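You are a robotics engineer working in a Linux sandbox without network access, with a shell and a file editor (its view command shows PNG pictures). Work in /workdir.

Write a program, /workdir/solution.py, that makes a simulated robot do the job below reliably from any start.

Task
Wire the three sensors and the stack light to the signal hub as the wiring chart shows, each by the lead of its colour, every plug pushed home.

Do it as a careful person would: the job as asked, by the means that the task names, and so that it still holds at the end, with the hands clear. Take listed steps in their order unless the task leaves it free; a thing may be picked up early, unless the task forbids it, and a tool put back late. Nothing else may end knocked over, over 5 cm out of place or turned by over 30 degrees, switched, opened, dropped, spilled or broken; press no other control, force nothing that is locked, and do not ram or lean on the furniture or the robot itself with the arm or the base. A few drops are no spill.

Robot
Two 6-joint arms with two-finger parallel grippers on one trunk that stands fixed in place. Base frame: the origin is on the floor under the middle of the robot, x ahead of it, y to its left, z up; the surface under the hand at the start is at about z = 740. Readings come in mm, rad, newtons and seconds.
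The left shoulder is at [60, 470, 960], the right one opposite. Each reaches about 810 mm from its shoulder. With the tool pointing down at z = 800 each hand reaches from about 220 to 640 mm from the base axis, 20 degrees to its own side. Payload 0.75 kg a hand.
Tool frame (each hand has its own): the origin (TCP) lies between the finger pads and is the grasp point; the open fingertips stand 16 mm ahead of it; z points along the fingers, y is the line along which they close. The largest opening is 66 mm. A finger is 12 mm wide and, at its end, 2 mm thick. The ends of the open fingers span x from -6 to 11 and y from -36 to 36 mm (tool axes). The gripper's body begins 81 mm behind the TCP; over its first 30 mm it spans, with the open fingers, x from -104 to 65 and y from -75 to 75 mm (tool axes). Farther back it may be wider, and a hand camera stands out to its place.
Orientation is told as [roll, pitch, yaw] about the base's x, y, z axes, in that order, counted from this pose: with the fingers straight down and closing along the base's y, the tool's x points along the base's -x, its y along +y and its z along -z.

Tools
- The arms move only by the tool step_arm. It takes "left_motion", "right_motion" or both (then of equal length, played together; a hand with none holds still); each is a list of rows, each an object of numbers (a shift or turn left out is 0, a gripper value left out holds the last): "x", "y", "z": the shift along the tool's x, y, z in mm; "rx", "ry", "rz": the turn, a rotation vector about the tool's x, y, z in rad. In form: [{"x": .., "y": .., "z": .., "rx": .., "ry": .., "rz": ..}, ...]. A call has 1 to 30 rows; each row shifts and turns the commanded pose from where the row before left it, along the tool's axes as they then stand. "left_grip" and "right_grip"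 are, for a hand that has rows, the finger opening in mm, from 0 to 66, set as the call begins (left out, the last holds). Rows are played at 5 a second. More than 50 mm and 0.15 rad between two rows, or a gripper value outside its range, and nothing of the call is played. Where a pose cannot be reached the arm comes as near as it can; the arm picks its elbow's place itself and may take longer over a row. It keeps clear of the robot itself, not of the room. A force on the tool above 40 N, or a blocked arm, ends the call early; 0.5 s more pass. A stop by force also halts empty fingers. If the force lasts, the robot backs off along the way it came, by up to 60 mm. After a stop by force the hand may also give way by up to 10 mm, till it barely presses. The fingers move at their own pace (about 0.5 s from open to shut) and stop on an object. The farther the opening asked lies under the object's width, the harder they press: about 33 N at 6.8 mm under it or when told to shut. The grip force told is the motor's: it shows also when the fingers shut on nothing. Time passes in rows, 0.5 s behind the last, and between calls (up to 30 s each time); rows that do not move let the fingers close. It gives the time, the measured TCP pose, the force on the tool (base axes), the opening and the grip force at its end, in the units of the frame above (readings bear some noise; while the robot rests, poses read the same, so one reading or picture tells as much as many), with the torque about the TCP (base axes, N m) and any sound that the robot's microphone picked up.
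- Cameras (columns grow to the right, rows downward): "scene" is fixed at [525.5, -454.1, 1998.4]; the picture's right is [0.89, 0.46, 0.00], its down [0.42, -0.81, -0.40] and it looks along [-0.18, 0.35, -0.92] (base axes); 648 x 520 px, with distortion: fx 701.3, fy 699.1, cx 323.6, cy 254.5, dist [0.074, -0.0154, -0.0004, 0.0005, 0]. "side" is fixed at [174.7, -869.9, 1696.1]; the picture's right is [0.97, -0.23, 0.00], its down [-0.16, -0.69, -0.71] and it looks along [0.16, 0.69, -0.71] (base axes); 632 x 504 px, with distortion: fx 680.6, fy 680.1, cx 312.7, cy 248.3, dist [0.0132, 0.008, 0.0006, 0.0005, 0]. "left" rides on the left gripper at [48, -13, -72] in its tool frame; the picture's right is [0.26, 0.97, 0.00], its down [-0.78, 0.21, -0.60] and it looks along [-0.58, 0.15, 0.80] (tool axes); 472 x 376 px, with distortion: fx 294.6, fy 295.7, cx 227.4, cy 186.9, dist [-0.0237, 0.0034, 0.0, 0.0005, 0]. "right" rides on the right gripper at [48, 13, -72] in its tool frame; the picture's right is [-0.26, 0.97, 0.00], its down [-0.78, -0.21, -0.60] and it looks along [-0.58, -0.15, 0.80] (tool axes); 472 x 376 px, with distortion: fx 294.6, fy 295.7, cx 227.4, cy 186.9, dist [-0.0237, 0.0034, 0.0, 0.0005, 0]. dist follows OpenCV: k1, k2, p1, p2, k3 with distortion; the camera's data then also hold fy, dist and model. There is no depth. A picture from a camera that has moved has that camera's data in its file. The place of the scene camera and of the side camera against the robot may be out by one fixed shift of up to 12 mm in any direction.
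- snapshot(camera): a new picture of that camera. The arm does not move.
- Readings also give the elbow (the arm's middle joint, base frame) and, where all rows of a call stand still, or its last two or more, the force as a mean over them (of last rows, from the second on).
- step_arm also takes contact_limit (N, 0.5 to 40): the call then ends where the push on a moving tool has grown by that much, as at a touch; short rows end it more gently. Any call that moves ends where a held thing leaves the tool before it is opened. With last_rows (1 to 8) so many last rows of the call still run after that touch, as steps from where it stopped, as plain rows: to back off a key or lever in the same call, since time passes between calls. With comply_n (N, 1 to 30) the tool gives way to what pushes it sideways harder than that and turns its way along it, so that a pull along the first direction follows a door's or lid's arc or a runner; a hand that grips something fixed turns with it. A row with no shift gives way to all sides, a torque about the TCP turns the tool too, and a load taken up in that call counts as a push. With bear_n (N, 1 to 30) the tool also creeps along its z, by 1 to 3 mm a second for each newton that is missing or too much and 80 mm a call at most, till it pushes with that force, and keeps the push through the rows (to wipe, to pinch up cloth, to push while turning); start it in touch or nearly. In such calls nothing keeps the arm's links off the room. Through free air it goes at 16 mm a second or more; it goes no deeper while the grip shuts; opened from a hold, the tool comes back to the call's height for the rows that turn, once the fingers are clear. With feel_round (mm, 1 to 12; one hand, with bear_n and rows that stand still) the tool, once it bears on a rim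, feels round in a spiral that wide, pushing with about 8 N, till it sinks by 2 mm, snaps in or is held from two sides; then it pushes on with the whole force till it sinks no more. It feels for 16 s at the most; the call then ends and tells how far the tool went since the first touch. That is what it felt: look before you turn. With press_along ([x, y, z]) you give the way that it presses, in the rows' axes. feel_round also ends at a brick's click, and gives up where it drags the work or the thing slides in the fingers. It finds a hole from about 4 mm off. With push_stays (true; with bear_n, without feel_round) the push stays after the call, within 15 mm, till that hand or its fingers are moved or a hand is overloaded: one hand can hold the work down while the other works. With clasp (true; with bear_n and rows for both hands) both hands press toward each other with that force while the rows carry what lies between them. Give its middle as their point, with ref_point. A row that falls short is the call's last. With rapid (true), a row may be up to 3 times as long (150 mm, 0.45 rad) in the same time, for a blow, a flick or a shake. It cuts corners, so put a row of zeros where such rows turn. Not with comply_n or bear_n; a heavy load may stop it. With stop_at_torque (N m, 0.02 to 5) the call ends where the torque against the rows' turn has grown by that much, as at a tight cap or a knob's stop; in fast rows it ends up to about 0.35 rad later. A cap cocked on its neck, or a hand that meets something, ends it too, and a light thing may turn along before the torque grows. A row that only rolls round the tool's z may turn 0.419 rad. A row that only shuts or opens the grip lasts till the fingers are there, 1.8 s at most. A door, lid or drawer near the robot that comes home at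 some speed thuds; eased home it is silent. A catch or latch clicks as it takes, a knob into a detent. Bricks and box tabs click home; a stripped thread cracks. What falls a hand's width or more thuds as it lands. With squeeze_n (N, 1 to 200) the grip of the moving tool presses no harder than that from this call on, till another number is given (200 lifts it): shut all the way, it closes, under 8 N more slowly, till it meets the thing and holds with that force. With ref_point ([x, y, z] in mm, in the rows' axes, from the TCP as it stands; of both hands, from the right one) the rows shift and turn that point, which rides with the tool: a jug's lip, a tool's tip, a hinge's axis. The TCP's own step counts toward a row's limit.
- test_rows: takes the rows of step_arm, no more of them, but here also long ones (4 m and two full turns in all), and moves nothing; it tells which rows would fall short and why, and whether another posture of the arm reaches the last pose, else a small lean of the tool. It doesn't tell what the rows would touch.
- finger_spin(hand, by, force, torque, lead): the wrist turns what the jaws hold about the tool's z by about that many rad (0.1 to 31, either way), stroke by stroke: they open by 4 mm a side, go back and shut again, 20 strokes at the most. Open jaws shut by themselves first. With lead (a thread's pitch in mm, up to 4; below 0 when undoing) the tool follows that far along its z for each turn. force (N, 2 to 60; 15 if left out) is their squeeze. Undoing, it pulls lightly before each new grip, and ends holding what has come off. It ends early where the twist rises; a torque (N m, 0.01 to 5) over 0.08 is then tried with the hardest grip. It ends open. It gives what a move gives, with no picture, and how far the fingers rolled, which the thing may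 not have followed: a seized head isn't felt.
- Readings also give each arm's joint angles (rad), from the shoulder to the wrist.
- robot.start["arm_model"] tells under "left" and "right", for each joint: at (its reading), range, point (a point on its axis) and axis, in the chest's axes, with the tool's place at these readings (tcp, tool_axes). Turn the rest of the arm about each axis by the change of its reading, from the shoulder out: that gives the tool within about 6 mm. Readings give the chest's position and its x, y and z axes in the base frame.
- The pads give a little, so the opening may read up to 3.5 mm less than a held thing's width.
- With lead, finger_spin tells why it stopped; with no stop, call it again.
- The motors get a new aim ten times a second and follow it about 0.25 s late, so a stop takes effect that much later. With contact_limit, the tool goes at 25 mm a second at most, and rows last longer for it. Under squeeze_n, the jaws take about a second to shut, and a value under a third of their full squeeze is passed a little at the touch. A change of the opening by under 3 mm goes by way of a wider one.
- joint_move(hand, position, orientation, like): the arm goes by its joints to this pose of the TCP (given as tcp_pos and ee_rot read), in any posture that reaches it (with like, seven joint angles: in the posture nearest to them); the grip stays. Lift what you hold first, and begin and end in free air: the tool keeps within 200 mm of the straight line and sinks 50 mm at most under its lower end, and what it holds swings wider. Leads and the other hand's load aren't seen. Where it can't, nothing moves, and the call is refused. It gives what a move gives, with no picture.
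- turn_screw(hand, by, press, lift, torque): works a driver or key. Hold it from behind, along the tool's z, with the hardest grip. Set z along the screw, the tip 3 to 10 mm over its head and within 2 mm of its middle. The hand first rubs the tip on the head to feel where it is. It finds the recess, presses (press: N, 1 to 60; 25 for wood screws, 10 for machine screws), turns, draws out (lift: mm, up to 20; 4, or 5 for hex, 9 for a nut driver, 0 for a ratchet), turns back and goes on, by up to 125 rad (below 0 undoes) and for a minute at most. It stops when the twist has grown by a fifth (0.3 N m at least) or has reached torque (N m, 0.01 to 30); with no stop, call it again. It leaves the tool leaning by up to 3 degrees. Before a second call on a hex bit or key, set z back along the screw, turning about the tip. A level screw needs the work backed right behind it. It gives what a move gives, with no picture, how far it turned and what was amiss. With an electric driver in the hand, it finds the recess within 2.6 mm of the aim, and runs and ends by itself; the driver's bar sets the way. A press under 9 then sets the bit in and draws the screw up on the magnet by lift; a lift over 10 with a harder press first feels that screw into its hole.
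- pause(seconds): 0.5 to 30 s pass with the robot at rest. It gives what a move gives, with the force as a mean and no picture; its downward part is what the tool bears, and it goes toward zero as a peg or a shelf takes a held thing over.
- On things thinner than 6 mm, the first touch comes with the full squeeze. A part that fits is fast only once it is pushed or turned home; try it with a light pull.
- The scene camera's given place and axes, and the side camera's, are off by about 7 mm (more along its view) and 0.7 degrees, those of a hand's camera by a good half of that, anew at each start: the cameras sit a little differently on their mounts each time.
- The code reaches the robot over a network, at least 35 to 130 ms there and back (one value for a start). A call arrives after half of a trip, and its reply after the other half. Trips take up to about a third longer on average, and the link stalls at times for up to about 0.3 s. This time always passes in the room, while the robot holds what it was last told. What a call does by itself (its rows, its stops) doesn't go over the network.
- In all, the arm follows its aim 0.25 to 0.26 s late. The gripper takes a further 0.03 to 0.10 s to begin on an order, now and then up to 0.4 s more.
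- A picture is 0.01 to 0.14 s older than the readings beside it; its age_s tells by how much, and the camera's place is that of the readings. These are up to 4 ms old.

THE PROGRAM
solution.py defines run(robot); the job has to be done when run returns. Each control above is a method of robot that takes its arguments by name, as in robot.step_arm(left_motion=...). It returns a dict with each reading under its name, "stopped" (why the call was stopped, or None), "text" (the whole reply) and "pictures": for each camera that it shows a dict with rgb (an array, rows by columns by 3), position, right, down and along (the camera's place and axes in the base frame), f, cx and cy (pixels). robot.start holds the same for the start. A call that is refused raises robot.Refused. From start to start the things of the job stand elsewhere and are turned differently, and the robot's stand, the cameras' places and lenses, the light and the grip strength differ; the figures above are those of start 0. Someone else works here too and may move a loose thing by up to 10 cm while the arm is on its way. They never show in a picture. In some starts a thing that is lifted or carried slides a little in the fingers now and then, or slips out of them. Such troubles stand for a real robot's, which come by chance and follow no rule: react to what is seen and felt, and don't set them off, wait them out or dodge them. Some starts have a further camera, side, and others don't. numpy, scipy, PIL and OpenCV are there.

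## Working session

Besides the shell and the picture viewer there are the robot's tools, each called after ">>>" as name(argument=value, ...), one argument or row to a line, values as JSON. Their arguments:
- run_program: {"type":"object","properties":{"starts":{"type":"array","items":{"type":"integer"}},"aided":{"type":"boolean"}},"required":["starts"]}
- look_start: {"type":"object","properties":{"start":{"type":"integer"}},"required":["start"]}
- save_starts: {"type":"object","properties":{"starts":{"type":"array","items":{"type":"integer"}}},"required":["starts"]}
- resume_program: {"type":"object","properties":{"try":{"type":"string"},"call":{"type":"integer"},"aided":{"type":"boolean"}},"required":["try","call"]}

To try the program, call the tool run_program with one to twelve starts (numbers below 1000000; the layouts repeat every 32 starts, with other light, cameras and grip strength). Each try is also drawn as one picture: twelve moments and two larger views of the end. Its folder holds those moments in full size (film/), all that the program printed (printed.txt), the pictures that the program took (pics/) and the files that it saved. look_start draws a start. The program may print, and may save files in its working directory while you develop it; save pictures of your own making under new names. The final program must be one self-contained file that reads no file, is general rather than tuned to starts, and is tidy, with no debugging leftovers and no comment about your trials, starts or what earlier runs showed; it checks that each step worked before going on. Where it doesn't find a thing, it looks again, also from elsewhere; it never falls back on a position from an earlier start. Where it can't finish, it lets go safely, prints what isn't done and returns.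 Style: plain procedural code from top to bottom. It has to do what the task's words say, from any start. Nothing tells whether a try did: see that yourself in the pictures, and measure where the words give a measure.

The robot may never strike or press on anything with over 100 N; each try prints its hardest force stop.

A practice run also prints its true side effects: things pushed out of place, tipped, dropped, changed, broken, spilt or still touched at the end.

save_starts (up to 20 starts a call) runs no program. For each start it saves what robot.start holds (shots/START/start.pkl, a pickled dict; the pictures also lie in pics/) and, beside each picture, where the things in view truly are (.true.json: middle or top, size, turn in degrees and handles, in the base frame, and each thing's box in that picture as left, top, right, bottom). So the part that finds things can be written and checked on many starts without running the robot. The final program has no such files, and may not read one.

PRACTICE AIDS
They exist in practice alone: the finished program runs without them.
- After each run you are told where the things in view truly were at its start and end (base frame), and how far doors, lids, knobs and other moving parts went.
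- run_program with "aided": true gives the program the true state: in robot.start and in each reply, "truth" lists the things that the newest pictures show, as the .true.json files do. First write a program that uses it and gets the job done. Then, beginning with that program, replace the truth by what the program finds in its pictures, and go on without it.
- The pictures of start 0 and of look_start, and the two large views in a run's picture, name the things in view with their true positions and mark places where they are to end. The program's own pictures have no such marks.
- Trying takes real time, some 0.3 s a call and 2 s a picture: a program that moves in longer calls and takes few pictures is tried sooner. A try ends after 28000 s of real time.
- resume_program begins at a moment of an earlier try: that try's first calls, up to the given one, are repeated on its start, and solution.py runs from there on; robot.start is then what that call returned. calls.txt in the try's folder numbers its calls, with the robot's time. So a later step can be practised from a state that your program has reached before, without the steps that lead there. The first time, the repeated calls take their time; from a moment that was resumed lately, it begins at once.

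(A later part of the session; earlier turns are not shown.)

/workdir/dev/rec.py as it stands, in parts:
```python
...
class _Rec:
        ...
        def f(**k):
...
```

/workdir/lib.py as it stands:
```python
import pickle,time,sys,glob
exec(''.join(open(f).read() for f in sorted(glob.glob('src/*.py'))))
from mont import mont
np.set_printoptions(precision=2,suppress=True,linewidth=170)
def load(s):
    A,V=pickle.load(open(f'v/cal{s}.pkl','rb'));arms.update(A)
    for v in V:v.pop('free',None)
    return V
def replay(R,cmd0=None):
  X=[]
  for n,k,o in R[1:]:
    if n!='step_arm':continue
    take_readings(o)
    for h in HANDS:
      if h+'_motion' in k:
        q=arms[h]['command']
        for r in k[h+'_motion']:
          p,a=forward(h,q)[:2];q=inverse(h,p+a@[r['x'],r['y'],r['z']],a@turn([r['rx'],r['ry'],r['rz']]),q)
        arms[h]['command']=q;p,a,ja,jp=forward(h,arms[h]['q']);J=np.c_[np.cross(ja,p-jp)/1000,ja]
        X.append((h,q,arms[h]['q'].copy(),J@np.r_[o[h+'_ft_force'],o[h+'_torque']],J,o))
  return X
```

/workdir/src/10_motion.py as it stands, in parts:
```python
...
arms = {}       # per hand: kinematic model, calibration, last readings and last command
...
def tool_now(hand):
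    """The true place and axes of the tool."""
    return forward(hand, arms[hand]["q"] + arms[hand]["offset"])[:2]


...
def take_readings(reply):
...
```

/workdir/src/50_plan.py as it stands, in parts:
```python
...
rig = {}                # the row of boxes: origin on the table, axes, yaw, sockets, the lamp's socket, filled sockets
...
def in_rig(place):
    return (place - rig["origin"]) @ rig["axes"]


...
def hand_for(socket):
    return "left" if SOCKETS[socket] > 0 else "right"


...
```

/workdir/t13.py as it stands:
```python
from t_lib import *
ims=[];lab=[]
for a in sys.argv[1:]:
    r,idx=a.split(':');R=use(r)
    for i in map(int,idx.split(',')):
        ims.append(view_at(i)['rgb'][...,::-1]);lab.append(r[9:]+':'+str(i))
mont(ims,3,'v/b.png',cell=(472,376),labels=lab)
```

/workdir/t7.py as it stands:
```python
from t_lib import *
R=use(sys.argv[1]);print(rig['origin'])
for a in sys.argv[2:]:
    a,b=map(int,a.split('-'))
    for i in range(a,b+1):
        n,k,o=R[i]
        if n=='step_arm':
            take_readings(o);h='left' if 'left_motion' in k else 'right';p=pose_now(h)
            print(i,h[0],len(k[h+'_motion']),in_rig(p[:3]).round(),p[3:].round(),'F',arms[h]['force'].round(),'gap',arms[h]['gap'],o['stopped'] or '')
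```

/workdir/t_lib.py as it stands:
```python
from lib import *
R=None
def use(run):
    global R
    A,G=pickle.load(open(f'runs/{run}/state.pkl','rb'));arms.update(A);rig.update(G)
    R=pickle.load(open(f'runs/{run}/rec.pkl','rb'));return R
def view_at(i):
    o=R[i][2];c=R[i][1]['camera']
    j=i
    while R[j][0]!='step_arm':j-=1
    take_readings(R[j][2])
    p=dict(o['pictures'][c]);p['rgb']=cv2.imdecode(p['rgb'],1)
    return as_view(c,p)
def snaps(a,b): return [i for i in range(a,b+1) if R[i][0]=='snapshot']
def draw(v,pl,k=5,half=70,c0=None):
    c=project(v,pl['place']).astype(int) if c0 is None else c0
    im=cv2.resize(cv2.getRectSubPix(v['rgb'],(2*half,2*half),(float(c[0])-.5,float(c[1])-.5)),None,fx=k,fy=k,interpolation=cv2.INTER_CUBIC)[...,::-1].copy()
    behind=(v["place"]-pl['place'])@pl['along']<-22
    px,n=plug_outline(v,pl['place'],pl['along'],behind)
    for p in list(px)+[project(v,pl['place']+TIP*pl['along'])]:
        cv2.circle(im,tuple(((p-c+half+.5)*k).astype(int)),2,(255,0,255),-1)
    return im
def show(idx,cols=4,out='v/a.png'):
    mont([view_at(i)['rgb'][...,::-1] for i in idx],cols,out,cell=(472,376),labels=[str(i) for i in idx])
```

```bash
cd /workdir && cat > t17.py <<'E'
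from t_lib import *
import re
for r in sorted(glob.glob(f'runs/{sys.argv[1]}*')):
    R=use(r[5:]);o=[]
    for l in open(r+'/log.txt'):
        m=re.match(r'\[(\d+)\] press_home +(\d)',l)
        if m:
            i=int(m[1]);h=hand_for(int(m[2]));f=[];d=[]
            for j in range(i-6,i-2):
                if R[j][0]=='step_arm':
                    take_readings(R[j][2]);f.append(-round(arms[h]['force']@rig['axes'][:,0]));d.append(in_rig(tool_now(h)[0])[0])
            o.append('%s:%s %.1f'%(m[2],'/'.join(map(str,f[1:])),d[-1]-d[0]))
    print(r[9:],' '.join(o))
E
python3 t17.py 020; python3 t7.py 020_start2096 592-599; python3 t7.py 020_start2122 545-551 596-606; sed -n '/^\[583\] plan_grasp/,/^\[720\]/p' runs/020_start2145/log.txt | cut -c1-110 | grep -v "plan_grasp\|search" | head -70
```

```text
start2005 7:18/24/31 0.4 6:11/20/28 0.9 5:9/20/20 0.8 4:11/11/17 0.4 3:14/26/32 0.5 2:17/17/30 0.6 1:15/19/24 1.4 0:14/23/29 0.4
start2039 7:14/23/28 0.9 6:10/21/27 0.6 5:14/19/28 0.5 4:14/24/19 0.9 3:14/21/26 0.4 2:13/21/26 0.5 1:9/16/25 0.3 0:11/21/29 0.5
start2073 7:12/22/28 0.7 6:10/20/27 0.7 5:12/17/30 0.7 4:15/22/24 1.1 3:10/20/23 0.4 2:14/20/23 0.7 1:15/22/27 0.8 0:9/16/24 0.5
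start2096 7:10/23/31 0.8 6:11/18/30 0.3 5:12/32/29 0.4 4:10/19/33 0.7 3:18/30/11 0.6 2:19/12/20 0.5 1:15/21/26 0.6 0:7/21/25 0.5
start2122 7:10/18/23 0.7 6:14/22/25 2.7 5:14/20/28 0.4 4:15/20/29 0.6 3:17/13/26 1.5 2:5/19/29 1.3 1:6/3 5.5 0:14/21/24 0.6 7:13/18/23 0.8 6:13/21/25 2.3 5:14/18/25 0.3 4:9/14/26 1.1 3:12/19/31 0.6 2:3/13/19 0.8 1:14/21/23 0.6 0:12/21/26 1.7
start2145 7:11/21/22 0.6 6:13/23/28 1.0 5:10/18/25 0.4 4:10/20/29 0.9 3:14/21/30 0.9 0:13/18/24 1.0 7:9/20/28 0.6 6:13/22/29 0.7 5:16/19/30 0.8 4:16/20/31 0.5 3:12/26/-5 0.7 2:8/21/35 0.6 1:14/18/25 0.6 0:14/22/29 0.8
start2181 7:9/20/25 0.6 6:12/20/27 0.6 5:14/18/26 1.3 4:12/17/24 0.7 3:14/22/28 0.7 2:12/13/25 0.8 1:10/22/24 0.6 0:5/15/22 0.7
start2215 7:10/19/25 -0.0 6:14/25/30 0.5 5:11/20/21 0.7 4:11/11/26 1.5 3:13/22/26 0.6 2:11/22/27 1.6 1:12/20/25 1.0 0:11/18/24 0.5
[557.52  -4.79 738.57]
592 l 5 [-24.  28.  54.] [ -0.  15. -15.] F [-10.   9.   2.] gap 25.6 
593 l 3 [-24.  27.  55.] [  0.  15. -15.] F [-9.  8.  2.] gap 25.6 
594 l 5 [-24.  27.  55.] [ -0.  15. -15.] F [-14.  11.   2.] gap 13.7 
595 l 2 [-23.  26.  55.] [  0.  15. -15.] F [-18.  10.   5.] gap 13.7 
596 l 2 [-23.  26.  55.] [  0.  14. -15.] F [-30.  14.   4.] gap 13.7 
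597 l 2 [-23.  27.  54.] [  0.  14. -15.] F [-11.  10.   1.] gap 13.7 stopped in row 2 (left hand): the force on the tool passed its limit at 40 N (the readings are from after the stop); the commanded pose is now the measured one
598 l 2 [-23.  27.  54.] [  0.  14. -15.] F [ 7. -6.  4.] gap 13.7 
599 l 3 [-23.  27.  54.] [  0.  14. -15.] F [-3.  2.  0.] gap 25.6 
[504.1  -50.04 745.01]
545 l 8 [-30. 163.  83.] [ 1. 15. -0.] F [-5.  6.  2.] gap 25.6 
547 l 5 [-25. 163.  58.] [ 0. 15. -0.] F [-6.  5.  2.] gap 26.0 
548 l 3 [-24. 163.  57.] [ 1. 15. -0.] F [-3.  2.  2.] gap 26.0 
549 l 5 [-24. 163.  57.] [ 1. 15. -0.] F [-6.  2.  2.] gap 16.7 
550 l 3 [-25. 162.  57.] [ 1. 15. -0.] F [-4.  3. -1.] gap 26.0 
551 l 5 [-34. 164.  89.] [ 1. 15. -0.] F [ 8. -7. -3.] gap 26.0 
596 l 5 [-26. 164.  55.] [-2. 14. -0.] F [-6.  6.  3.] gap 13.6 
597 l 2 [-26. 165.  55.] [-1. 15. -0.] F [12. -7. -3.] gap 13.6 
598 l 2 [-31. 166.  55.] [-2. 15. -0.] F [14. -9. -2.] gap 13.6 
599 l 2 [-47. 161.  50.] [-2. 14.  0.] F [ 2. -1. -3.] gap 13.5 
600 l 5 [-67. 166.  49.] [-1. 14.  0.] F [ 7. -7. -3.] gap 13.5 
601 l 11 [-73. 164.  57.] [-0. 13. -0.] F [ 1. -1.  2.] gap 13.5 
603 l 10 [-62. 163.  56.] [-0.  9. -0.] F [-7.  7.  1.] gap 13.5 
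604 l 6 [-53. 165.  56.] [-0. 10. -0.] F [-7.  7.  2.] gap 13.5 
606 l 18 [-138.  164.   25.] [ -0. -10.  -0.] F [ 1. -2.  6.] gap 13.5 
[592] held_plug left green view -> <[ 0.9  0.6 11.8] pitch 19.1>
[592] pick_up  green {left <[-46.5 305.1   6.5] yaw 32 pitch -0 fit 1.00> yaw 32 tilt 21 r0 cost 5.8} -> True
[596] held_plug left green view -> <[ 1.   0.5 11.7] pitch 19.6>
[598]       tip [-15.7   0.4  -0.4] F [-6.5  9.   1.1] gap 13.6
[599] held_plug left green view -> <[ 1.   0.6 11.8] pitch 19.6>
[600]       tip [-8.6  0.6  0.1] F [-7.   8.8  0.4] gap 13.6
[601]       tip [-4.1 -0.2  0.4] F [-7.5  9.5  0.6] gap 13.6
[602]       tip [ 1.1 -0.1  0.7] F [-9.2 11.1  2.5] gap 13.6
[603]       tip [4.6 0.1 0.6] F [-12.5  13.    4.6] gap 13.6
[604]       tip [ 7.1 -0.3 -0.8] F [-18.7  14.7   4.7] gap 13.6
[605]       tip [ 7.5 -0.2 -0.9] F [-19.7   7.6   4.9] gap 13.6
[606]       tip [ 7.8 -0.4 -1. ] F [-22.3   4.2   4.8] gap 13.6
[607]       tip [ 9.  -0.4 -1.4] F [-21.3   1.6   3.4] gap 13.6
[608]       tip [ 9.6 -0.  -2.1] F [-31.3  10.3   1.6] gap 13.7
[609]       tip [ 9.8 -0.1 -2.4] F [-31.9   5.5   1.4] gap 13.7
[610]       tip [10.3 -0.4 -2.6] F [-23.6  -2.2   1.9] gap 13.7
[611]       tip [ 8.9 -0.3 -3.2] F [-7.2  4.7  1.5] gap 13.7
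[611] push_home  left [466.3  61.9 800.8  -0.4  19.6   0. ] -> False
[612]       tip [ 8.4 -0.1 -2.7] F [ 13.  -12.2  -4.8] gap 13.6
[613]       tip [-3.  -0.1 -5.2] F [ 9.  -9.9 -3.4] gap 13.6
[614] pull_out  left [466.3  61.9 800.8  -0.4  19.6   0. ] -> True
[615] held_plug left green view -> <[ 3.   0.5 11.2] pitch 13.8>
[617]       tip [-15.5  -0.6   0.7] F [-8.   9.4  1.5] gap 13.6
[618] held_plug left green view -> <[ 3.   0.5 11.1] pitch 13.8>
[619]       tip [-7.6  0.1  0.3] F [-8.4 10.2  1.5] gap 13.6
[620]       tip [-3.6  0.3  0.3] F [-9.   9.3  0.5] gap 13.6
[621]       tip [ 1.4 -0.2  0.6] F [-10.9  12.2   1.4] gap 13.6
[622]       tip [ 4.6 -0.1  0.4] F [-12.7  12.5   2.7] gap 13.6
[623]       tip [ 6.8 -0.2 -0. ] F [-19.1  15.1   4.9] gap 13.6
[624]       tip [ 7.5 -0.4 -0.1] F [-23.3  14.    4.4] gap 13.7
[625]       tip [ 7.7 -0.3 -0.2] F [-25.3   8.1   4.1] gap 13.7
[626]       tip [ 7.8 -0.3 -0.8] F [-25.7   5.8   4.6] gap 13.7
[627]       tip [ 8.6 -0.1 -1.2] F [-27.6   3.3   1.4] gap 13.7
[628]       tip [ 9.1 -0.5 -2. ] F [-26.6   1.3   1.8] gap 13.7
[629]       tip [ 9.5 -0.3 -2.3] F [-29.9   2.7   2.2] gap 13.7
[630]       tip [ 7.9 -0.4 -2.7] F [-7.1  6.3 -2.1] gap 13.7
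[630] push_home  left [469.5  62.  800.9  -0.4  13.8   0. ] -> False
[631]       tip [ 5.2 -0.1 -2.4] F [ 12.7 -12.1  -4.1] gap 13.6
[632]       tip [-3.4  0.5 -5.1] F [  9.1 -11.2  -3.2] gap 13.6
[633] pull_out  left [469.5  62.  800.9  -0.4  13.8   0. ] -> True
[634] held_plug left green view -> <[ 4.5  0.6 10.5] pitch 8.7>
[636]       tip [-14.8  -0.3   1.5] F [-9.1 10.6 -0.1] gap 13.6
[637] held_plug left green view -> <[ 4.4  0.6 10.8] pitch 8.3>
[638]       tip [-8.2 -0.5  1.5] F [-9.  10.5  0. ] gap 13.6
[639]       tip [-2.9 -0.5  1.3] F [-10.4   9.9   0.6] gap 13.6
[640]       tip [ 1.8 -0.   0.9] F [-4.3  3.1  3.2] gap 13.6
[641]       tip [4.5 0.1 0.8] F [-13.9  12.    1.8] gap 13.6
[642]       tip [ 6.5 -0.1  0.7] F [-19.8  14.9   3.4] gap 13.6
[643]       tip [ 7.5 -0.   0.6] F [-24.7  12.6   5. ] gap 13.6
[644]       tip [ 7.8 -0.1  0.3] F [-26.8  10.4   3.4] gap 13.7
[645]       tip [ 8.2 -0.  -0.6] F [-34.8  14.4   3.3] gap 13.7
[646]       tip [ 9.1 -0.1 -0.9] F [-23.   -1.4   0.1] gap 13.7
[647]       tip [ 9.4 -0.  -1.2] F [-28.5   2.6   0.8] gap 13.7
[648]       tip [10.3 -0.1 -1.3] F [-26.5   0.3   2. ] gap 13.7
[649]       tip [ 9.1 -0.1 -2.6] F [ 6.4 -8.4  5. ] gap 13.7
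[649] push_home  left [472.   61.8 801.9  -0.4   8.3   0. ] -> False
[650]       tip [ 6.1 -0.  -2.3] F [ 14.  -13.3  -5.1] gap 13.6
[651]       tip [-3.5 -1.4 -1.2] F [ 10.6 -11.5  -3.4] gap 13.6
[652] pull_out  left [472.   61.8 801.9  -0.4   8.3   0. ] -> True
[653] held_plug left green view -> <[ 6.5  0.6 10.6] pitch 1.6>
[653] insert  left green 1 -> False
[656] put_down  left 1 -> None
[689] held_plug left green view -> <[ 0.6  0.6 11.7] pitch 12.0>
[689] pick_up  green {left <[-116.8  171.6    9.1] yaw 3 pitch -9 fit 1.00> yaw 2 tilt 6 r0 cost 1.1} -> True
[693] held_plug left green view -> <[ 0.9  0.5 11.6] pitch 13.1>
[695]       tip [-16.    0.1  -0. ] F [-6.9  8.4  1.1] gap 13.5
[696] held_plug left green view -> <[ 0.7  0.6 11.9] pitch 13.2>
[697]       tip [-9.1 -0.9 -0.9] F [-7.5  9.4  1.3] gap 13.5
[698]       tip [-3.4 -1.2  0.5] F [-4.7  2.4  1.5] gap 13.5
[699]       tip [ 0.7 -0.2  0.3] F [-8.7  9.3  1.7] gap 13.5
```

```bash
cd /workdir && sed -n '/^\[699\]/,/^\[746\]/p' runs/020_start2145/log.txt | cut -c1-90 | grep -v "plan_grasp\|search" | awk 'NR%1==0' | head -56; python3 t13.py 020_start2145:599,618,696 020_start2122:546,602,605; python3 t7.py 020_start2145 126-132 152-166 370-380 | cut -c1-90
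```

```text
[699]       tip [ 0.7 -0.2  0.3] F [-8.7  9.3  1.7] gap 13.5
[700]       tip [ 3.6 -0.1  0. ] F [-12.9  12.2   2.9] gap 13.5
[701]       tip [ 6.7 -0.1  0.1] F [-17.7  13.9   2.7] gap 13.5
[702]       tip [ 7.8  0.1 -0. ] F [-23.5  14.1   3.5] gap 13.5
[703]       tip [ 8.1  0.1 -0. ] F [-28.3  13.4   2.7] gap 13.5
[704]       tip [ 8.2  0.2 -0.2] F [-23.3   2.    5.3] gap 13.5
[705]       tip [ 8.3 -0.  -0.4] F [-32.3  10.    3.5] gap 13.5
[706]       tip [ 8.6  0.1 -0.8] F [-32.3   6.7   4.1] gap 13.5
[707]       tip [ 9.8  0.1 -2.2] F [-37.1  13.5   1.9] gap 13.6
[708]       tip [ 8.3 -0.3 -2.5] F [-5.5  4.6  2.2] gap 13.5
[708] push_home  left [467.2  62.1 801.1  -0.4  13.2   0. ] -> False
[709]       tip [ 8.  -0.3 -2.3] F [ 12.4 -11.   -2.4] gap 13.5
[710]       tip [-2.5 -0.6 -4.8] F [  9.3 -10.3  -4.3] gap 13.5
[711] pull_out  left [467.2  62.1 801.1  -0.4  13.2   0. ] -> True
[712] held_plug left green view -> <[ 2.1  0.6 11.5] pitch 8.4>
[714]       tip [-14.9   0.1   2.1] F [-9.6  9.3  1.3] gap 13.5
[715] held_plug left green view -> <[ 2.2  0.6 11.4] pitch 8.6>
[716]       tip [-9.1 -0.4  1. ] F [-8.4 10.2  0.6] gap 13.5
[717]       tip [-4.8 -0.6 -0.3] F [-7.8  8.9  2. ] gap 13.5
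[718]       tip [ 0.1 -0.9 -3. ] F [-10.4   8.2   1.6] gap 13.5
[719]       tip [ 0.3 -2.4 -3.3] F [-17.7  14.1   2.1] gap 13.5
[720]       tip [ 0.2 -2.8 -2.2] F [-9.8 10.1 -0.6] gap 13.5
[720] push_home  left [469.7  62.  801.   -0.4   8.6   0. ] -> False
[721] pull_out  left [469.7  62.  801.   -0.4   8.6   0. ] -> True
[722] held_plug left green view -> <[ 2.1  0.6 11.4] pitch 8.5>
[724]       tip [-15.1  -0.2   2. ] F [-8.3 10.4  1. ] gap 13.5
[725] held_plug left green view -> <[ 2.2  0.6 11.3] pitch 8.6>
[726]       tip [-7.1  0.1  1.2] F [-6.7  6.8  1.1] gap 13.5
[727]       tip [-4.6 -0.6  0.5] F [-10.7  10.1   0.5] gap 13.5
[728]       tip [-3.9 -1.7 -1.7] F [-14.4  11.9   0.8] gap 13.5
[729]       tip [ 0.2 -1.2 -2.8] F [-14.8  11.6   0.3] gap 13.5
[730]       tip [-0.1 -1.  -2.5] F [-5.9  6.9 -0.6] gap 13.5
[730] push_home  left [469.7  62.  802.1  -0.4   8.6   0. ] -> False
[731] pull_out  left [469.7  62.  802.1  -0.4   8.6   0. ] -> True
[732] held_plug left green view -> <[ 2.2  0.6 11.4] pitch 8.6>
[734]       tip [-14.7   1.3   1.4] F [-9.5 10.   0.8] gap 13.5
[735] held_plug left green view -> <[ 2.2  0.6 11.4] pitch 8.6>
[736]       tip [-8.7  0.7  0.6] F [-9.6  9.5 -0.1] gap 13.5
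[737]       tip [-3.5  1.4  0.8] F [-9.3 10.1  0.5] gap 13.5
[738]       tip [1.1 0.3 0.1] F [-10.8   9.7   0.3] gap 13.5
[739]       tip [ 3.7 -0.1  0.1] F [-14.2  12.9   2.7] gap 13.5
[740]       tip [7.  0.1 0. ] F [-18.9  13.9   3.3] gap 13.5
[741]       tip [10.4  0.   0.2] F [-19.2  10.1   2.9] gap 13.5
[742]    !! None snap
[742]       tip [11.9  0.2 -0. ] F [-18.8   5.2   0.7] gap 13.5
[743]       tip [12.1  0.3 -0. ] F [-25.9   7.2   1.3] gap 13.5
[744]       tip [11.7  0.   0. ] F [-7.5  6.3 -5.8] gap 13.5
[744] push_home  left [469.7  63.3 801.   -0.4   8.6   0. ] -> True
[745]       tip [12.8 -0.6  3.2] F [-7.6  8.3 -0.6] gap 25.5
[746] insert  left green 1 -> True
[ 501.09 -102.78  744.55]
126 r 2 [ -21. -165.   58.] [-0. 16.  0.] F [-14.  -1.   1.] gap 13.5 
127 r 2 [ -21. -165.   58.] [-0. 16.  0.] F [-22.  -2.   3.] gap 13.5 
128 r 2 [ -21. -165.   58.] [-0. 16.  0.] F [-1. -0.  3.] gap 13.5 
129 r 3 [ -21. -164.   58.] [-0. 16.  0.] F [-2. -0. -1.] gap 25.4 
130 r 5 [ -33. -165.   87.] [-0. 16. -0.] F [ 7.  3. -4.] gap 25.4 
131 r 15 [-299. -333.  288.] [-1.  1.  0.] F [ 2.  2. -3.] gap 25.4 
132 l 12 [-231.  299.  240.] [-0. -8. -0.] F [-5.  6. -3.] gap 66.1 
153 l 23 [-158.  216.  384.] [-120.   15.   -0.] F [-8.  9. -8.] gap 13.5 
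154 l 30 [-54. 275. 384.] [-0. 15. -0.] F [-10.   9.  -8.] gap 13.5 
155 l 13 [-85. 276. 232.] [-0. 15. -0.] F [ 2. -3.  3.] gap 13.5 
156 l 16 [-68. 163.  56.] [-1. 13.  0.] F [ 1. -2.  2.] gap 13.4 
158 l 8 [-55. 165.  54.] [-1. 14.  0.] F [-8. 10.  2.] gap 13.4 
159 l 6 [-47. 164.  55.] [-1. 14.  0.] F [-8.  9.  1.] gap 13.4 
161 l 5 [-41. 164.  55.] [-1. 14. -0.] F [-8. 10.  1.] gap 13.4 
162 l 5 [-36. 164.  55.] [-0. 14. -0.] F [-8. 10.  2.] gap 13.4 
163 l 2 [-31. 164.  56.] [ 0. 14.  0.] F [-12.  12.   2.] gap 13.4 
164 l 2 [-27. 164.  56.] [ 0. 14.  0.] F [-16.  14.   5.] gap 13.4 
165 l 2 [-26. 164.  55.] [ 0. 13.  0.] F [-12.   6.   6.] gap 13.6 
166 l 2 [-22. 164.  55.] [-0. 14. -0.] F [-19.  10.   3.] gap 13.6 
370 l 5 [-29. 164.  61.] [ 0. 15.  0.] F [-8.  9.  3.] gap 25.3 
371 l 3 [-28. 163.  59.] [ 0. 15. -0.] F [-5.  4.  2.] gap 25.3 
372 l 5 [-29. 163.  59.] [ 0. 15. -0.] F [-7.  6.  4.] gap 13.7 
373 l 2 [-29. 164.  59.] [ 0. 15. -0.] F [ 14. -14.  -4.] gap 13.7 
374 l 2 [-37. 165.  60.] [ 0. 15. -0.] F [11. -9. -2.] gap 13.7 
375 l 2 [-49. 158.  58.] [-0. 14. -0.] F [ 5. -6. -3.] gap 13.7 
376 l 5 [-70. 165.  55.] [ 0. 15.  0.] F [  8. -10.  -4.] gap 13.7 
377 l 24 [-87. 162. 460.] [ -1.  29. -19.] F [ -8.  12. -11.] gap 13.6 
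378 l 18 [-111.  251.  229.] [-0. 15. -0.] F [ 2. -2.  3.] gap 13.6 
379 l 15 [-73. 165.  54.] [-1. 19. -0.] F [ 2. -3.  3.] gap 13.6 
```

View /workdir/v/b.png

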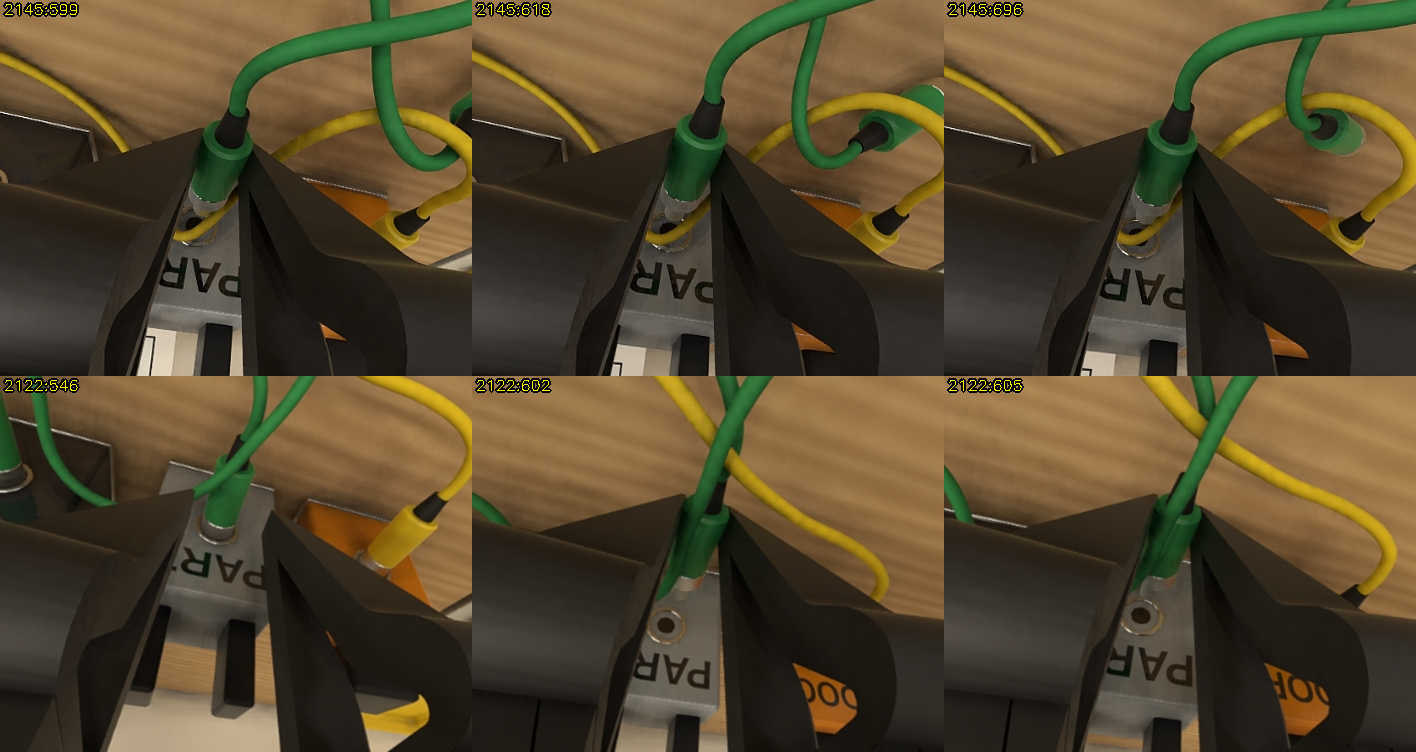

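```bash
cd /workdir && wc -l src/*.py && cat mk.sh && cat src/00*.py 2>/dev/null; ls src; cat src/10_motion.py src/20_calib.py
```

```text
  320 src/10_motion.py
  112 src/20_calib.py
   61 src/30_row.py
  163 src/40_plugs.py
   71 src/45_chart.py
  209 src/50_plan.py
   65 src/55_survey.py
  319 src/60_job.py
 1320 total
cat src/[0-8]*.py "$@" dev/rec.py > solution.py
10_motion.py
20_calib.py
30_row.py
40_plugs.py
45_chart.py
50_plan.py
55_survey.py
60_job.py
"""Wire three sensors and a stack light to the signal hub, as the wiring chart shows.

Lengths are in mm. A hand's pose is [x, y, z, yaw, tilt, roll] with the angles in degrees: yaw is the heading of a
held plug, tilt leans the fingertips that way, and roll turns the hand about that heading.
"""
from itertools import permutations, product

import cv2
import numpy as np
from scipy import ndimage, sparse
from scipy.optimize import least_squares
from scipy.sparse.linalg import spsolve
from scipy.spatial.transform import Rotation

HANDS = ("left", "right")
SIDE = {"left": 1, "right": -1}
TABLE = 740.0
UP = np.array([0.0, 0.0, 1.0])
TOOL_DOWN = np.diag([-1.0, 1.0, -1.0])
JOINTS = [0, 1, 3, 4, 5, 6]
LAG = np.array([[-3, -30, -4, -5, -7, -4], [3, 10, 13, 4, 4, 4]]) * 1e-3   # command less angle as a joint falls or rises
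STIFFNESS = np.array([150, 265, 450, 80, 136, 20.0])                        # of the joints, N m per rad
FINGER = np.array([[8.3, 0, 16], [-1.4, 0, 16], [8.3, 1.9, 16], [-1.4, 1.9, 16], [16.6, 19.8, -25], [-28.5, 7.6, -60],
                   [23, 7, -41], [23, 28, -41], [15, 8, -57], [20, 70, -50]])      # a shut finger's corners, tool frame

arms = {}       # per hand: kinematic model, calibration, last readings and last command


# ---------------------------------------------------------------- kinematics

def unit(v):
    return v / np.maximum(np.linalg.norm(v, axis=-1, keepdims=True), 1e-12)


def turn(vector):
    return cv2.Rodrigues(np.asarray(vector, float))[0]


def turn_of(matrix):
    return Rotation.from_matrix(matrix).as_rotvec()


def wrap(degrees):
    return (degrees + 180) % 360 - 180


def yaw_of(direction):
    return np.degrees(np.arctan2(direction[1], direction[0]))


def heading(degrees):
    return np.array([np.cos(np.radians(degrees)), np.sin(np.radians(degrees)), 0.0])


def tool_axes(pose):
    yaw, tilt, roll = np.radians(pose[3:])
    return turn([0, 0, yaw]) @ turn([roll, 0, 0]) @ turn([0, -tilt, 0]) @ TOOL_DOWN


def forward(hand, q):
    """The tool's place and axes, and each joint's axis and point, at joint angles q."""
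    arm = arms[hand]
    axes, shift, joint_axes, joint_points = np.eye(3), np.zeros(3), [], []
    for axis, point, angle in zip(arm["axis"], arm["point"], q - arm["at"]):
        joint_axes.append(axes @ axis)
        joint_points.append(axes @ point + shift)
        step = turn(axis * angle)
        shift = shift + axes @ (point - step @ point)
        axes = axes @ step
    return axes @ arm["tcp"] + shift, axes @ arm["tool"], np.array(joint_axes), np.array(joint_points)


def inverse(hand, place, axes, q):
    """Joint angles near q for a tool place and axes, or None where the arm does not reach."""
    for _ in range(40):
        now, now_axes, joint_axes, joint_points = forward(hand, q)
        error = np.r_[place - now, 200 * cv2.Rodrigues(axes @ now_axes.T)[0].ravel()]
        if np.abs(error).max() < 0.02:
            return q
        jacobian = np.c_[np.cross(joint_axes, now - joint_points), 200 * joint_axes].T
        step = np.linalg.solve(jacobian.T @ jacobian + 4 * np.eye(6), jacobian.T @ error)
        q = q + step * min(1, 0.4 / np.abs(step).max())
    return None


def joints_for(hand, pose, near=None):
    """The joint readings at which the hand truly has this pose, or None if it is out of range."""
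    arm = arms[hand]
    if near is None:
        reach = pose[:3] - arm["point"][1]
        swing = -SIDE[hand] * np.arctan2(reach[1], reach[0])
        near = np.array([swing, 0.4, 1.6, 0, 1.1, swing + SIDE[hand] * np.radians(pose[3])])
    q = inverse(hand, np.asarray(pose[:3], float), tool_axes(pose), near + arm["offset"])
    if q is None:
        return None
    q = q - arm["offset"]
    return q if np.all(q > arm["range"][:, 0] + 0.04) and np.all(q < arm["range"][:, 1] - 0.04) and q[4] > 0.2 else None


def easy(hand, pose):
    """Whether the hand reaches a pose with room to spare in the elbow and the wrist."""
    q = joints_for(hand, pose)
    return q is not None and q[2] > 0.5 and q[4] > 0.26 and abs(q[5]) < 2.87


def tool_now(hand):
    """The true place and axes of the tool."""
    return forward(hand, arms[hand]["q"] + arms[hand]["offset"])[:2]


def pose_now(hand):
    place, axes = tool_now(hand)
    yaw, roll, pitch = Rotation.from_matrix(axes @ TOOL_DOWN).as_euler("ZXY", degrees=True)
    q = arms[hand]["q"]
    about = SIDE[hand] * np.degrees(q[5] + q[3] * np.cos(q[4]) - q[0])
    return np.r_[place, about + wrap(yaw - about), -pitch, roll]


def take_readings(reply):
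    for hand, arm in arms.items():
        axes = Rotation.from_euler("xyz", reply[hand + "_ee_rot"]).as_matrix() @ TOOL_DOWN
        rough = np.array(reply[hand + "_joint angles"])[JOINTS]
        fine = inverse(hand, np.array(reply[hand + "_tcp_pos"]), axes, rough)
        arm["q"] = fine if fine is not None and np.abs(fine - rough).max() < 0.01 else rough
        arm["gap"] = reply[hand + "_finger_gap"]
        arm["force"] = np.array(reply[hand + "_ft_force"])


def set_up_arms(start):
    chest, chest_axes = np.array(start["chest position"]), np.array(start["chest axes"]).T
    for hand in HANDS:
        model = start["arm_model"][hand]
        arms[hand] = {
            "at": np.array(model["at"])[JOINTS], "range": np.array(model["range"])[JOINTS],
            "axis": unit(np.array(model["axis"])[JOINTS] @ chest_axes.T),
            "point": np.array(model["point"])[JOINTS] @ chest_axes.T + chest,
            "tcp": chest_axes @ model["tcp"] + chest,
            "tool": turn(turn_of(chest_axes @ np.array(model["tool_axes"]).T)),
            "offset": np.zeros(6), "mount_error": np.zeros(6), "lag": LAG.copy()}
    take_readings(start)
    for hand, arm in arms.items():
        place, axes = forward(hand, arm["q"])[:2]
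        picture = start["pictures"][hand]
        arm["mount"] = axes.T @ (picture["position"] - place), axes.T @ picture_axes(picture)
        arm["command"] = arm["q"].copy()


# ---------------------------------------------------------------- moving

def play(robot, hand, commands, grip=None, **options):
    """Send a run of joint commands as rows. Returns the last reply."""
    arm = arms[hand]
    steps = [arm["command"]]
    for q in commands:
        before, after = forward(hand, steps[-1]), forward(hand, q)
        size = max(np.linalg.norm(after[0] - before[0]) / 45, np.linalg.norm(turn_of(before[1].T @ after[1])) / 0.135)
        steps += list(np.linspace(steps[-1], q, int(size) + 2)[1:])
    if grip is not None:
        options[hand + "_grip"] = float(grip)
    for first in range(0, len(steps) - 1, 30):
        frames = [forward(hand, q)[:2] for q in steps[first:first + 31]]
        rows = [dict(zip(("x", "y", "z", "rx", "ry", "rz"), map(float, [*(a.T @ (end - p)), *turn_of(a.T @ b)])))
                for (p, a), (end, b) in zip(frames, frames[1:])]
        reply = robot.step_arm(**{hand + "_motion": rows}, **options)
        take_readings(reply)
        arm["stopped"] = bool(reply["stopped"])
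        arm["command"] = arm["q"].copy() if arm["stopped"] else steps[first + len(rows)]
        if arm["stopped"]:
            break
    return reply


def with_lag(hand, path):
    """Commands that lead each joint by its friction lag, so that the arm follows the joint path."""
    arm = arms[hand]
    at, lead, commands = arm["q"].copy(), np.clip(arm["command"] - arm["q"], *arm["lag"]), []
    for q in path:
        moving = np.abs(q - at) > 0.001
        lead = np.where(moving, np.where(q > at, arm["lag"][1], arm["lag"][0]), lead)
        at = np.where(moving, q, at)
        commands.append(at + lead)
    return commands


def joint_path(hand, poses, step=35):
    """Joint readings along straight stretches through the poses, or None if one is out of range."""
    here, q, path = pose_now(hand), arms[hand]["q"], []
    for pose in poses:
        change = np.asarray(pose, float) - here
        count = int(max(np.linalg.norm(change[:3]) / step, np.linalg.norm(change[3:]) / (step / 5))) + 1
        for share in np.arange(1, count + 1) / count:
            q = joints_for(hand, here + share * change, q)
            if q is None:
                return None
            path.append(q)
        here = here + change
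    return path


def move(robot, hand, *poses, grip=None, step=35, **options):
    """Go through the poses in free air, learning the joints' lag.
    Returns True when there, False if stopped on the way, and None if the way is out of range."""
    arm, path = arms[hand], joint_path(hand, poses, step)
    if path is None:
        return None
    before, commands = arm["q"], with_lag(hand, path)
    reply = play(robot, hand, commands + commands[-1:] * 2, grip, **options)
    if reply["stopped"]:
        return False
    asked = path[-1] - [before, *path][max(0, len(path) - 4)]
    short = np.clip(path[-1] - arm["q"], -0.012, 0.012) * (np.abs(asked) > 0.0015)
    middle = np.clip(arm["lag"].mean(0) + 0.45 * short, LAG[0] - 0.02, LAG[1] + 0.02)
    width = np.clip(np.ptp(arm["lag"], axis=0) + 0.3 * short * np.sign(asked), *np.outer([0.4, 2], np.ptp(LAG, axis=0)))
    arm["lag"] = middle + np.outer([-0.5, 0.5], width)
    return True


def push_lead(hand, q, force):
    """What the joint commands need in addition for the tool to push with a force."""
    place, _, joint_axes, joint_points = forward(hand, q + arms[hand]["offset"])
    return np.cross(joint_axes, place - joint_points) @ force / 1000 / STIFFNESS


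def set_grip(robot, hand, opening, rows=3, **options):
    return play(robot, hand, [arms[hand]["command"]] * rows, opening, **options)


# ---------------------------------------------------------------- cameras

def picture_axes(picture):
    return turn(turn_of(np.array([picture["right"], picture["down"], picture["along"]]).T))


def look(robot, camera):
    """A new picture, undistorted, with the joint readings that belong to it."""
    return as_view(camera, robot.snapshot(camera=camera)["pictures"][camera])


def as_view(camera, picture):
    lens = np.array([[picture["f"], 0, picture["cx"]], [0, picture.get("fy", picture["f"]), picture["cy"]], [0, 0, 1]])
    height, width = picture["rgb"].shape[:2]
    maps = cv2.initUndistortRectifyMap(lens, np.array(picture.get("dist", np.zeros(5)), float), None, lens,
                                       (width, height), cv2.CV_32FC1)
    view = {"camera": camera, "lens": lens, "place": np.array(picture["position"], float), "axes": picture_axes(picture),
            "rgb": cv2.remap(np.ascontiguousarray(picture["rgb"]), *maps, cv2.INTER_CUBIC, borderMode=cv2.BORDER_REPLICATE)}
    if camera in arms:
        arm = arms[camera]
        axes = view["axes"] @ arm["mount"][1].T
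        q = inverse(camera, view["place"] - axes @ arm["mount"][0], axes, arm["q"])
        view.update(q=arm["q"] if q is None else q, gap=arm["gap"])
        place_view(view)
    return view


def true_mount(hand, error=None):
    """The hand camera's place and axes in the tool frame."""
    error = arms[hand]["mount_error"] if error is None else error
    return arms[hand]["mount"][0] + error[:3], turn(error[3:]) @ arms[hand]["mount"][1]


def place_view(view):
    hand = view["camera"]
    place, axes = forward(hand, view["q"] + arms[hand]["offset"])[:2]
    mount = true_mount(hand)
    view.update(tool=(place, axes), place=place + axes @ mount[0], axes=axes @ mount[1])


def project(view, points):
    local = (np.asarray(points, float) - view["place"]) @ view["axes"]
    pixels = local[..., :2] / np.maximum(local[..., 2:], 1e-3)
    return pixels * np.diag(view["lens"])[:2] + view["lens"][:2, 2]


def rays(view, pixels):
    flat = (np.asarray(pixels, float) - view["lens"][:2, 2]) / np.diag(view["lens"])[:2]
    return unit(np.concatenate([flat, np.ones_like(flat[..., :1])], -1) @ view["axes"].T)


def sample(image, pixels, outside=0.0):
    """Image values at the pixels, interpolated."""
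    flat = np.clip(pixels, -1e4, 1e4).reshape(-1, 2).astype(np.float32)
    padded = np.resize(flat, (-(-len(flat) // 1024) * 1024, 2)).reshape(-1, 1024, 2)
    values = cv2.remap(np.asarray(image, np.float32), padded, None, cv2.INTER_LINEAR, borderValue=(outside,) * 3)
    return values.reshape(-1, *image.shape[2:])[:len(flat)].reshape(pixels.shape[:-1] + image.shape[2:])


def in_sight(view):
    """The pixels of a view that the hand's own fingers leave free."""
    if "free" not in view:
        free = np.ones(view["rgb"].shape[:2], np.uint8)
        if "tool" in view:
            place, axes = view["tool"]
            for side in (-1, 1):
                corners = (FINGER + [0, view["gap"] / 2, 0]) * [1, side, 1]
                cv2.fillConvexPoly(free, cv2.convexHull(project(view, place + corners @ axes.T).round().astype(np.int32)), 0)
        view["free"] = cv2.erode(free, np.ones((3, 3))) > 0
    return view["free"]


def on_plane(view, image, corner, across, down, size):
    """What a view shows on a grid in space, and how much that counts: nothing where hidden, more where near."""
    to_pixels = view["lens"] @ view["axes"].T @ np.array([across, down, corner - view["place"]]).T
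    depth = (to_pixels[2, 0] * np.arange(size[0]) + to_pixels[2, 1] * np.arange(size[1])[:, None] + to_pixels[2, 2])
    values, free = (cv2.warpPerspective(np.asarray(source, np.float32), to_pixels, size, flags=cv2.INTER_LINEAR | cv2.WARP_INVERSE_MAP)
                    for source in (image, in_sight(view)))
    return values, np.float32((free > 0.99) & (depth > 30)) * np.float32(200 / np.maximum(depth, 100)) ** 3


def blend(views, image_of, *grid):
    """The weighted mean of several views on a grid in space, NaN where none sees it."""
    layers = [on_plane(view, image_of(view), *grid) for view in views]
    weights = sum(weight for _, weight in layers)
    total = sum((values.T * weight.T).T for values, weight in layers)
    return (total.T / np.where(weights > 0, weights, np.nan).T).T


def grey_of(view):
    if "grey" not in view:
        view["grey"] = view["rgb"].astype(np.float32).mean(2)
    return view["grey"]


# ---------------------------------------------------------------- calibration

def features(view):
    """SIFT points and descriptors of a view, clear of the fingers."""
    if "features" not in view:
        grey = cv2.cvtColor(view["rgb"], cv2.COLOR_RGB2GRAY)
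        free = cv2.erode(in_sight(view).astype(np.uint8), np.ones((15, 15)))
        points, codes = cv2.SIFT_create(700, contrastThreshold=0.012).detectAndCompute(grey, free)
        codes = np.zeros((0, 128), np.float32) if codes is None else np.sqrt(codes / codes.sum(1, keepdims=True))
        view["features"] = np.array([p.pt for p in points]).reshape(-1, 2) - 0.25, codes
    return view["features"]


def matches(one, other):
    """Index pairs of features that two views share and that agree with one camera motion."""
    (pixels_a, codes_a), (pixels_b, codes_b) = features(one), features(other)
    if min(len(pixels_a), len(pixels_b)) < 12:
        return []
    pairs = np.array([(m.queryIdx, m.trainIdx) for m, second in cv2.BFMatcher().knnMatch(codes_a, codes_b, k=2)
                      if m.distance < 0.75 * second.distance], int).reshape(-1, 2)
    along = one["place"] + np.geomspace(80, 800, 30)[:, None, None] * rays(one, pixels_a[pairs[:, 0]])
    agreement = (unit(along - other["place"]) * rays(other, pixels_b[pairs[:, 1]])).sum(-1).max(0, initial=0)
    pairs = pairs[agreement > np.cos(np.radians(6 if one["camera"] == other["camera"] else 14))]
    if len(pairs) < 12:
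        return []
    flat_a, flat_b = ((p - v["lens"][:2, 2]) / np.diag(v["lens"])[:2]
                      for p, v in ((pixels_a[pairs[:, 0]], one), (pixels_b[pairs[:, 1]], other)))
    inliers = cv2.findEssentialMat(flat_a, flat_b, np.eye(3), cv2.RANSAC, 0.999, 1 / 300)[1]
    return pairs[inliers.ravel() > 0] if inliers is not None and inliers.sum() >= 10 else []


def crossing(origins, directions):
    """The point nearest to some rays."""
    across = np.eye(3) - directions[:, :, None] * directions[:, None, :]
    return np.linalg.solve(across.sum(0) + 1e-9 * np.eye(3), np.einsum("nij,nj->i", across, origins))


def feature_tracks(views):
    """Points seen in three views or more: their rough places, and rows of (view, point, column, row)."""
    parent = {}

    def root(key):
        while parent.setdefault(key, key) != key:
            key = parent[key]
        return key

    for i, one in enumerate(views):
        for j, other in enumerate(views[:i]):
            for a, b in matches(one, other):
                parent[root((i, a))] = root((j, b))
    tracks = {}
    for key in list(parent):
        tracks.setdefault(root(key), []).append(key)
    points, seen = [], []
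    for track in tracks.values():
        if len(track) >= 3 and len({i for i, _ in track}) == len(track):
            pixels = [features(views[i])[0][k] for i, k in track]
            origins = np.array([views[i]["place"] for i, _ in track])
            directions = np.array([rays(views[i], pixel) for (i, _), pixel in zip(track, pixels)])
            point = crossing(origins, directions)
            if TABLE - 80 < point[2] < TABLE + 320 and point[0] < 950 and ((point - origins) * directions).sum(1).min() > 70:
                seen += [(i, len(points), *pixel) for (i, _), pixel in zip(track, pixels)]
                points.append(point)
    return np.array(points).reshape(-1, 3), np.array(seen).reshape(-1, 4)


def calibrate(views):
    """Find both arms' joint offsets and camera mounts by bundle adjustment.
    Returns the number of good sightings per hand, and the points seen."""
    points, seen = feature_tracks(views)
    which, track, pixels = seen[:, 0].astype(int), seen[:, 1].astype(int), seen[:, 2:]
    count, shared = len(views), 12 * len(HANDS)
    spread = np.r_[np.tile([0.012, 0.015, 0.02, 0.04, 0.04, 0.04, 3, 3, 3, 0.005, 0.005, 0.005], len(HANDS)),
                   np.tile([0.4, 0.4, 0.4, 0.001, 0.001, 0.001], count)]
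    values = np.r_[np.ravel([np.r_[arms[h]["offset"], arms[h]["mount_error"]] for h in HANDS]), np.zeros(6 * count)]
    focal, centre = (np.array([part(v["lens"]) for v in views])[which] for part in (lambda m: np.diag(m)[:2], lambda m: m[:2, 2]))
    miss = np.zeros(0)
    for tolerance in np.repeat([30, 10, 4, 1.5, 0.7], [3, 3, 3, 4, 5]) if len(seen) else []:
        places, axes, chain = np.zeros((count, 3)), np.zeros((count, 3, 3)), np.zeros((count, 6, len(values)))
        for i, view in enumerate(views):
            first, own = 12 * HANDS.index(view["camera"]), shared + 6 * i
            tcp, tool, joint_axes, joint_points = forward(view["camera"], view["q"] + values[first:first + 6])
            mount = true_mount(view["camera"], values[first + 6:first + 12])
            places[i] = tcp + tool @ mount[0] + values[own:own + 3]
            axes[i] = turn(values[own + 3:own + 6]) @ tool @ mount[1]
            chain[i, :, first:first + 6] = np.c_[np.cross(joint_axes, places[i] - joint_points), joint_axes].T
            chain[i, :, first + 6:first + 12] = np.kron(np.eye(2), tool)
            chain[i, :, own:own + 6] = np.eye(6)
        arm_to = points[track] - places[which]
        local = np.einsum("ni,nij->nj", arm_to, axes[which])
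        depth = np.maximum(local[:, 2:], 30)
        error = local[:, :2] / depth * focal + centre - pixels
        by_point = (axes[which][:, :, :2] - axes[which][:, :, 2:] * (local[:, :2] / depth)[:, None]).transpose(0, 2, 1)
        by_point = by_point * (focal / depth)[:, :, None]
        by_camera = np.concatenate([-by_point, np.cross(by_point, arm_to[:, None])], 2)
        blocks = [sparse.bsr_matrix((block, index, np.arange(len(seen) + 1)), (2 * len(seen), width)).tocsr()
                  for block, index, width in ((by_camera, which, 6 * count), (by_point, track, points.size))]
        jacobian = sparse.hstack([blocks[0] @ sparse.csr_matrix(chain.reshape(6 * count, -1)), blocks[1]]).tocsr()
        miss = np.linalg.norm(error, axis=1)
        weight = np.repeat(1 / (1 + (miss / tolerance) ** 2), 2) / (0.5 * max(tolerance, 1)) ** 2
        normal = jacobian.T @ sparse.diags(weight) @ jacobian + sparse.diags(np.r_[spread ** -2, np.full(points.size, 1e-4)])
        step = spsolve(normal.tocsc(), jacobian.T @ (weight * error.ravel()) + np.r_[values / spread ** 2, np.zeros(points.size)])
        values, points = values - step[:len(values)], points - step[len(values):].reshape(-1, 3)
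    for k, hand in enumerate(HANDS):
        arms[hand]["offset"], arms[hand]["mount_error"] = values[12 * k:12 * k + 6], values[12 * k + 6:12 * k + 12]
    for view in views:
        place_view(view)
    sightings = {hand: int(sum(views[i]["camera"] == hand for i in which[miss < 1])) for hand in HANDS}
    return sightings, points[np.bincount(track, miss < 1, len(points)) >= 3] if len(seen) else points
```

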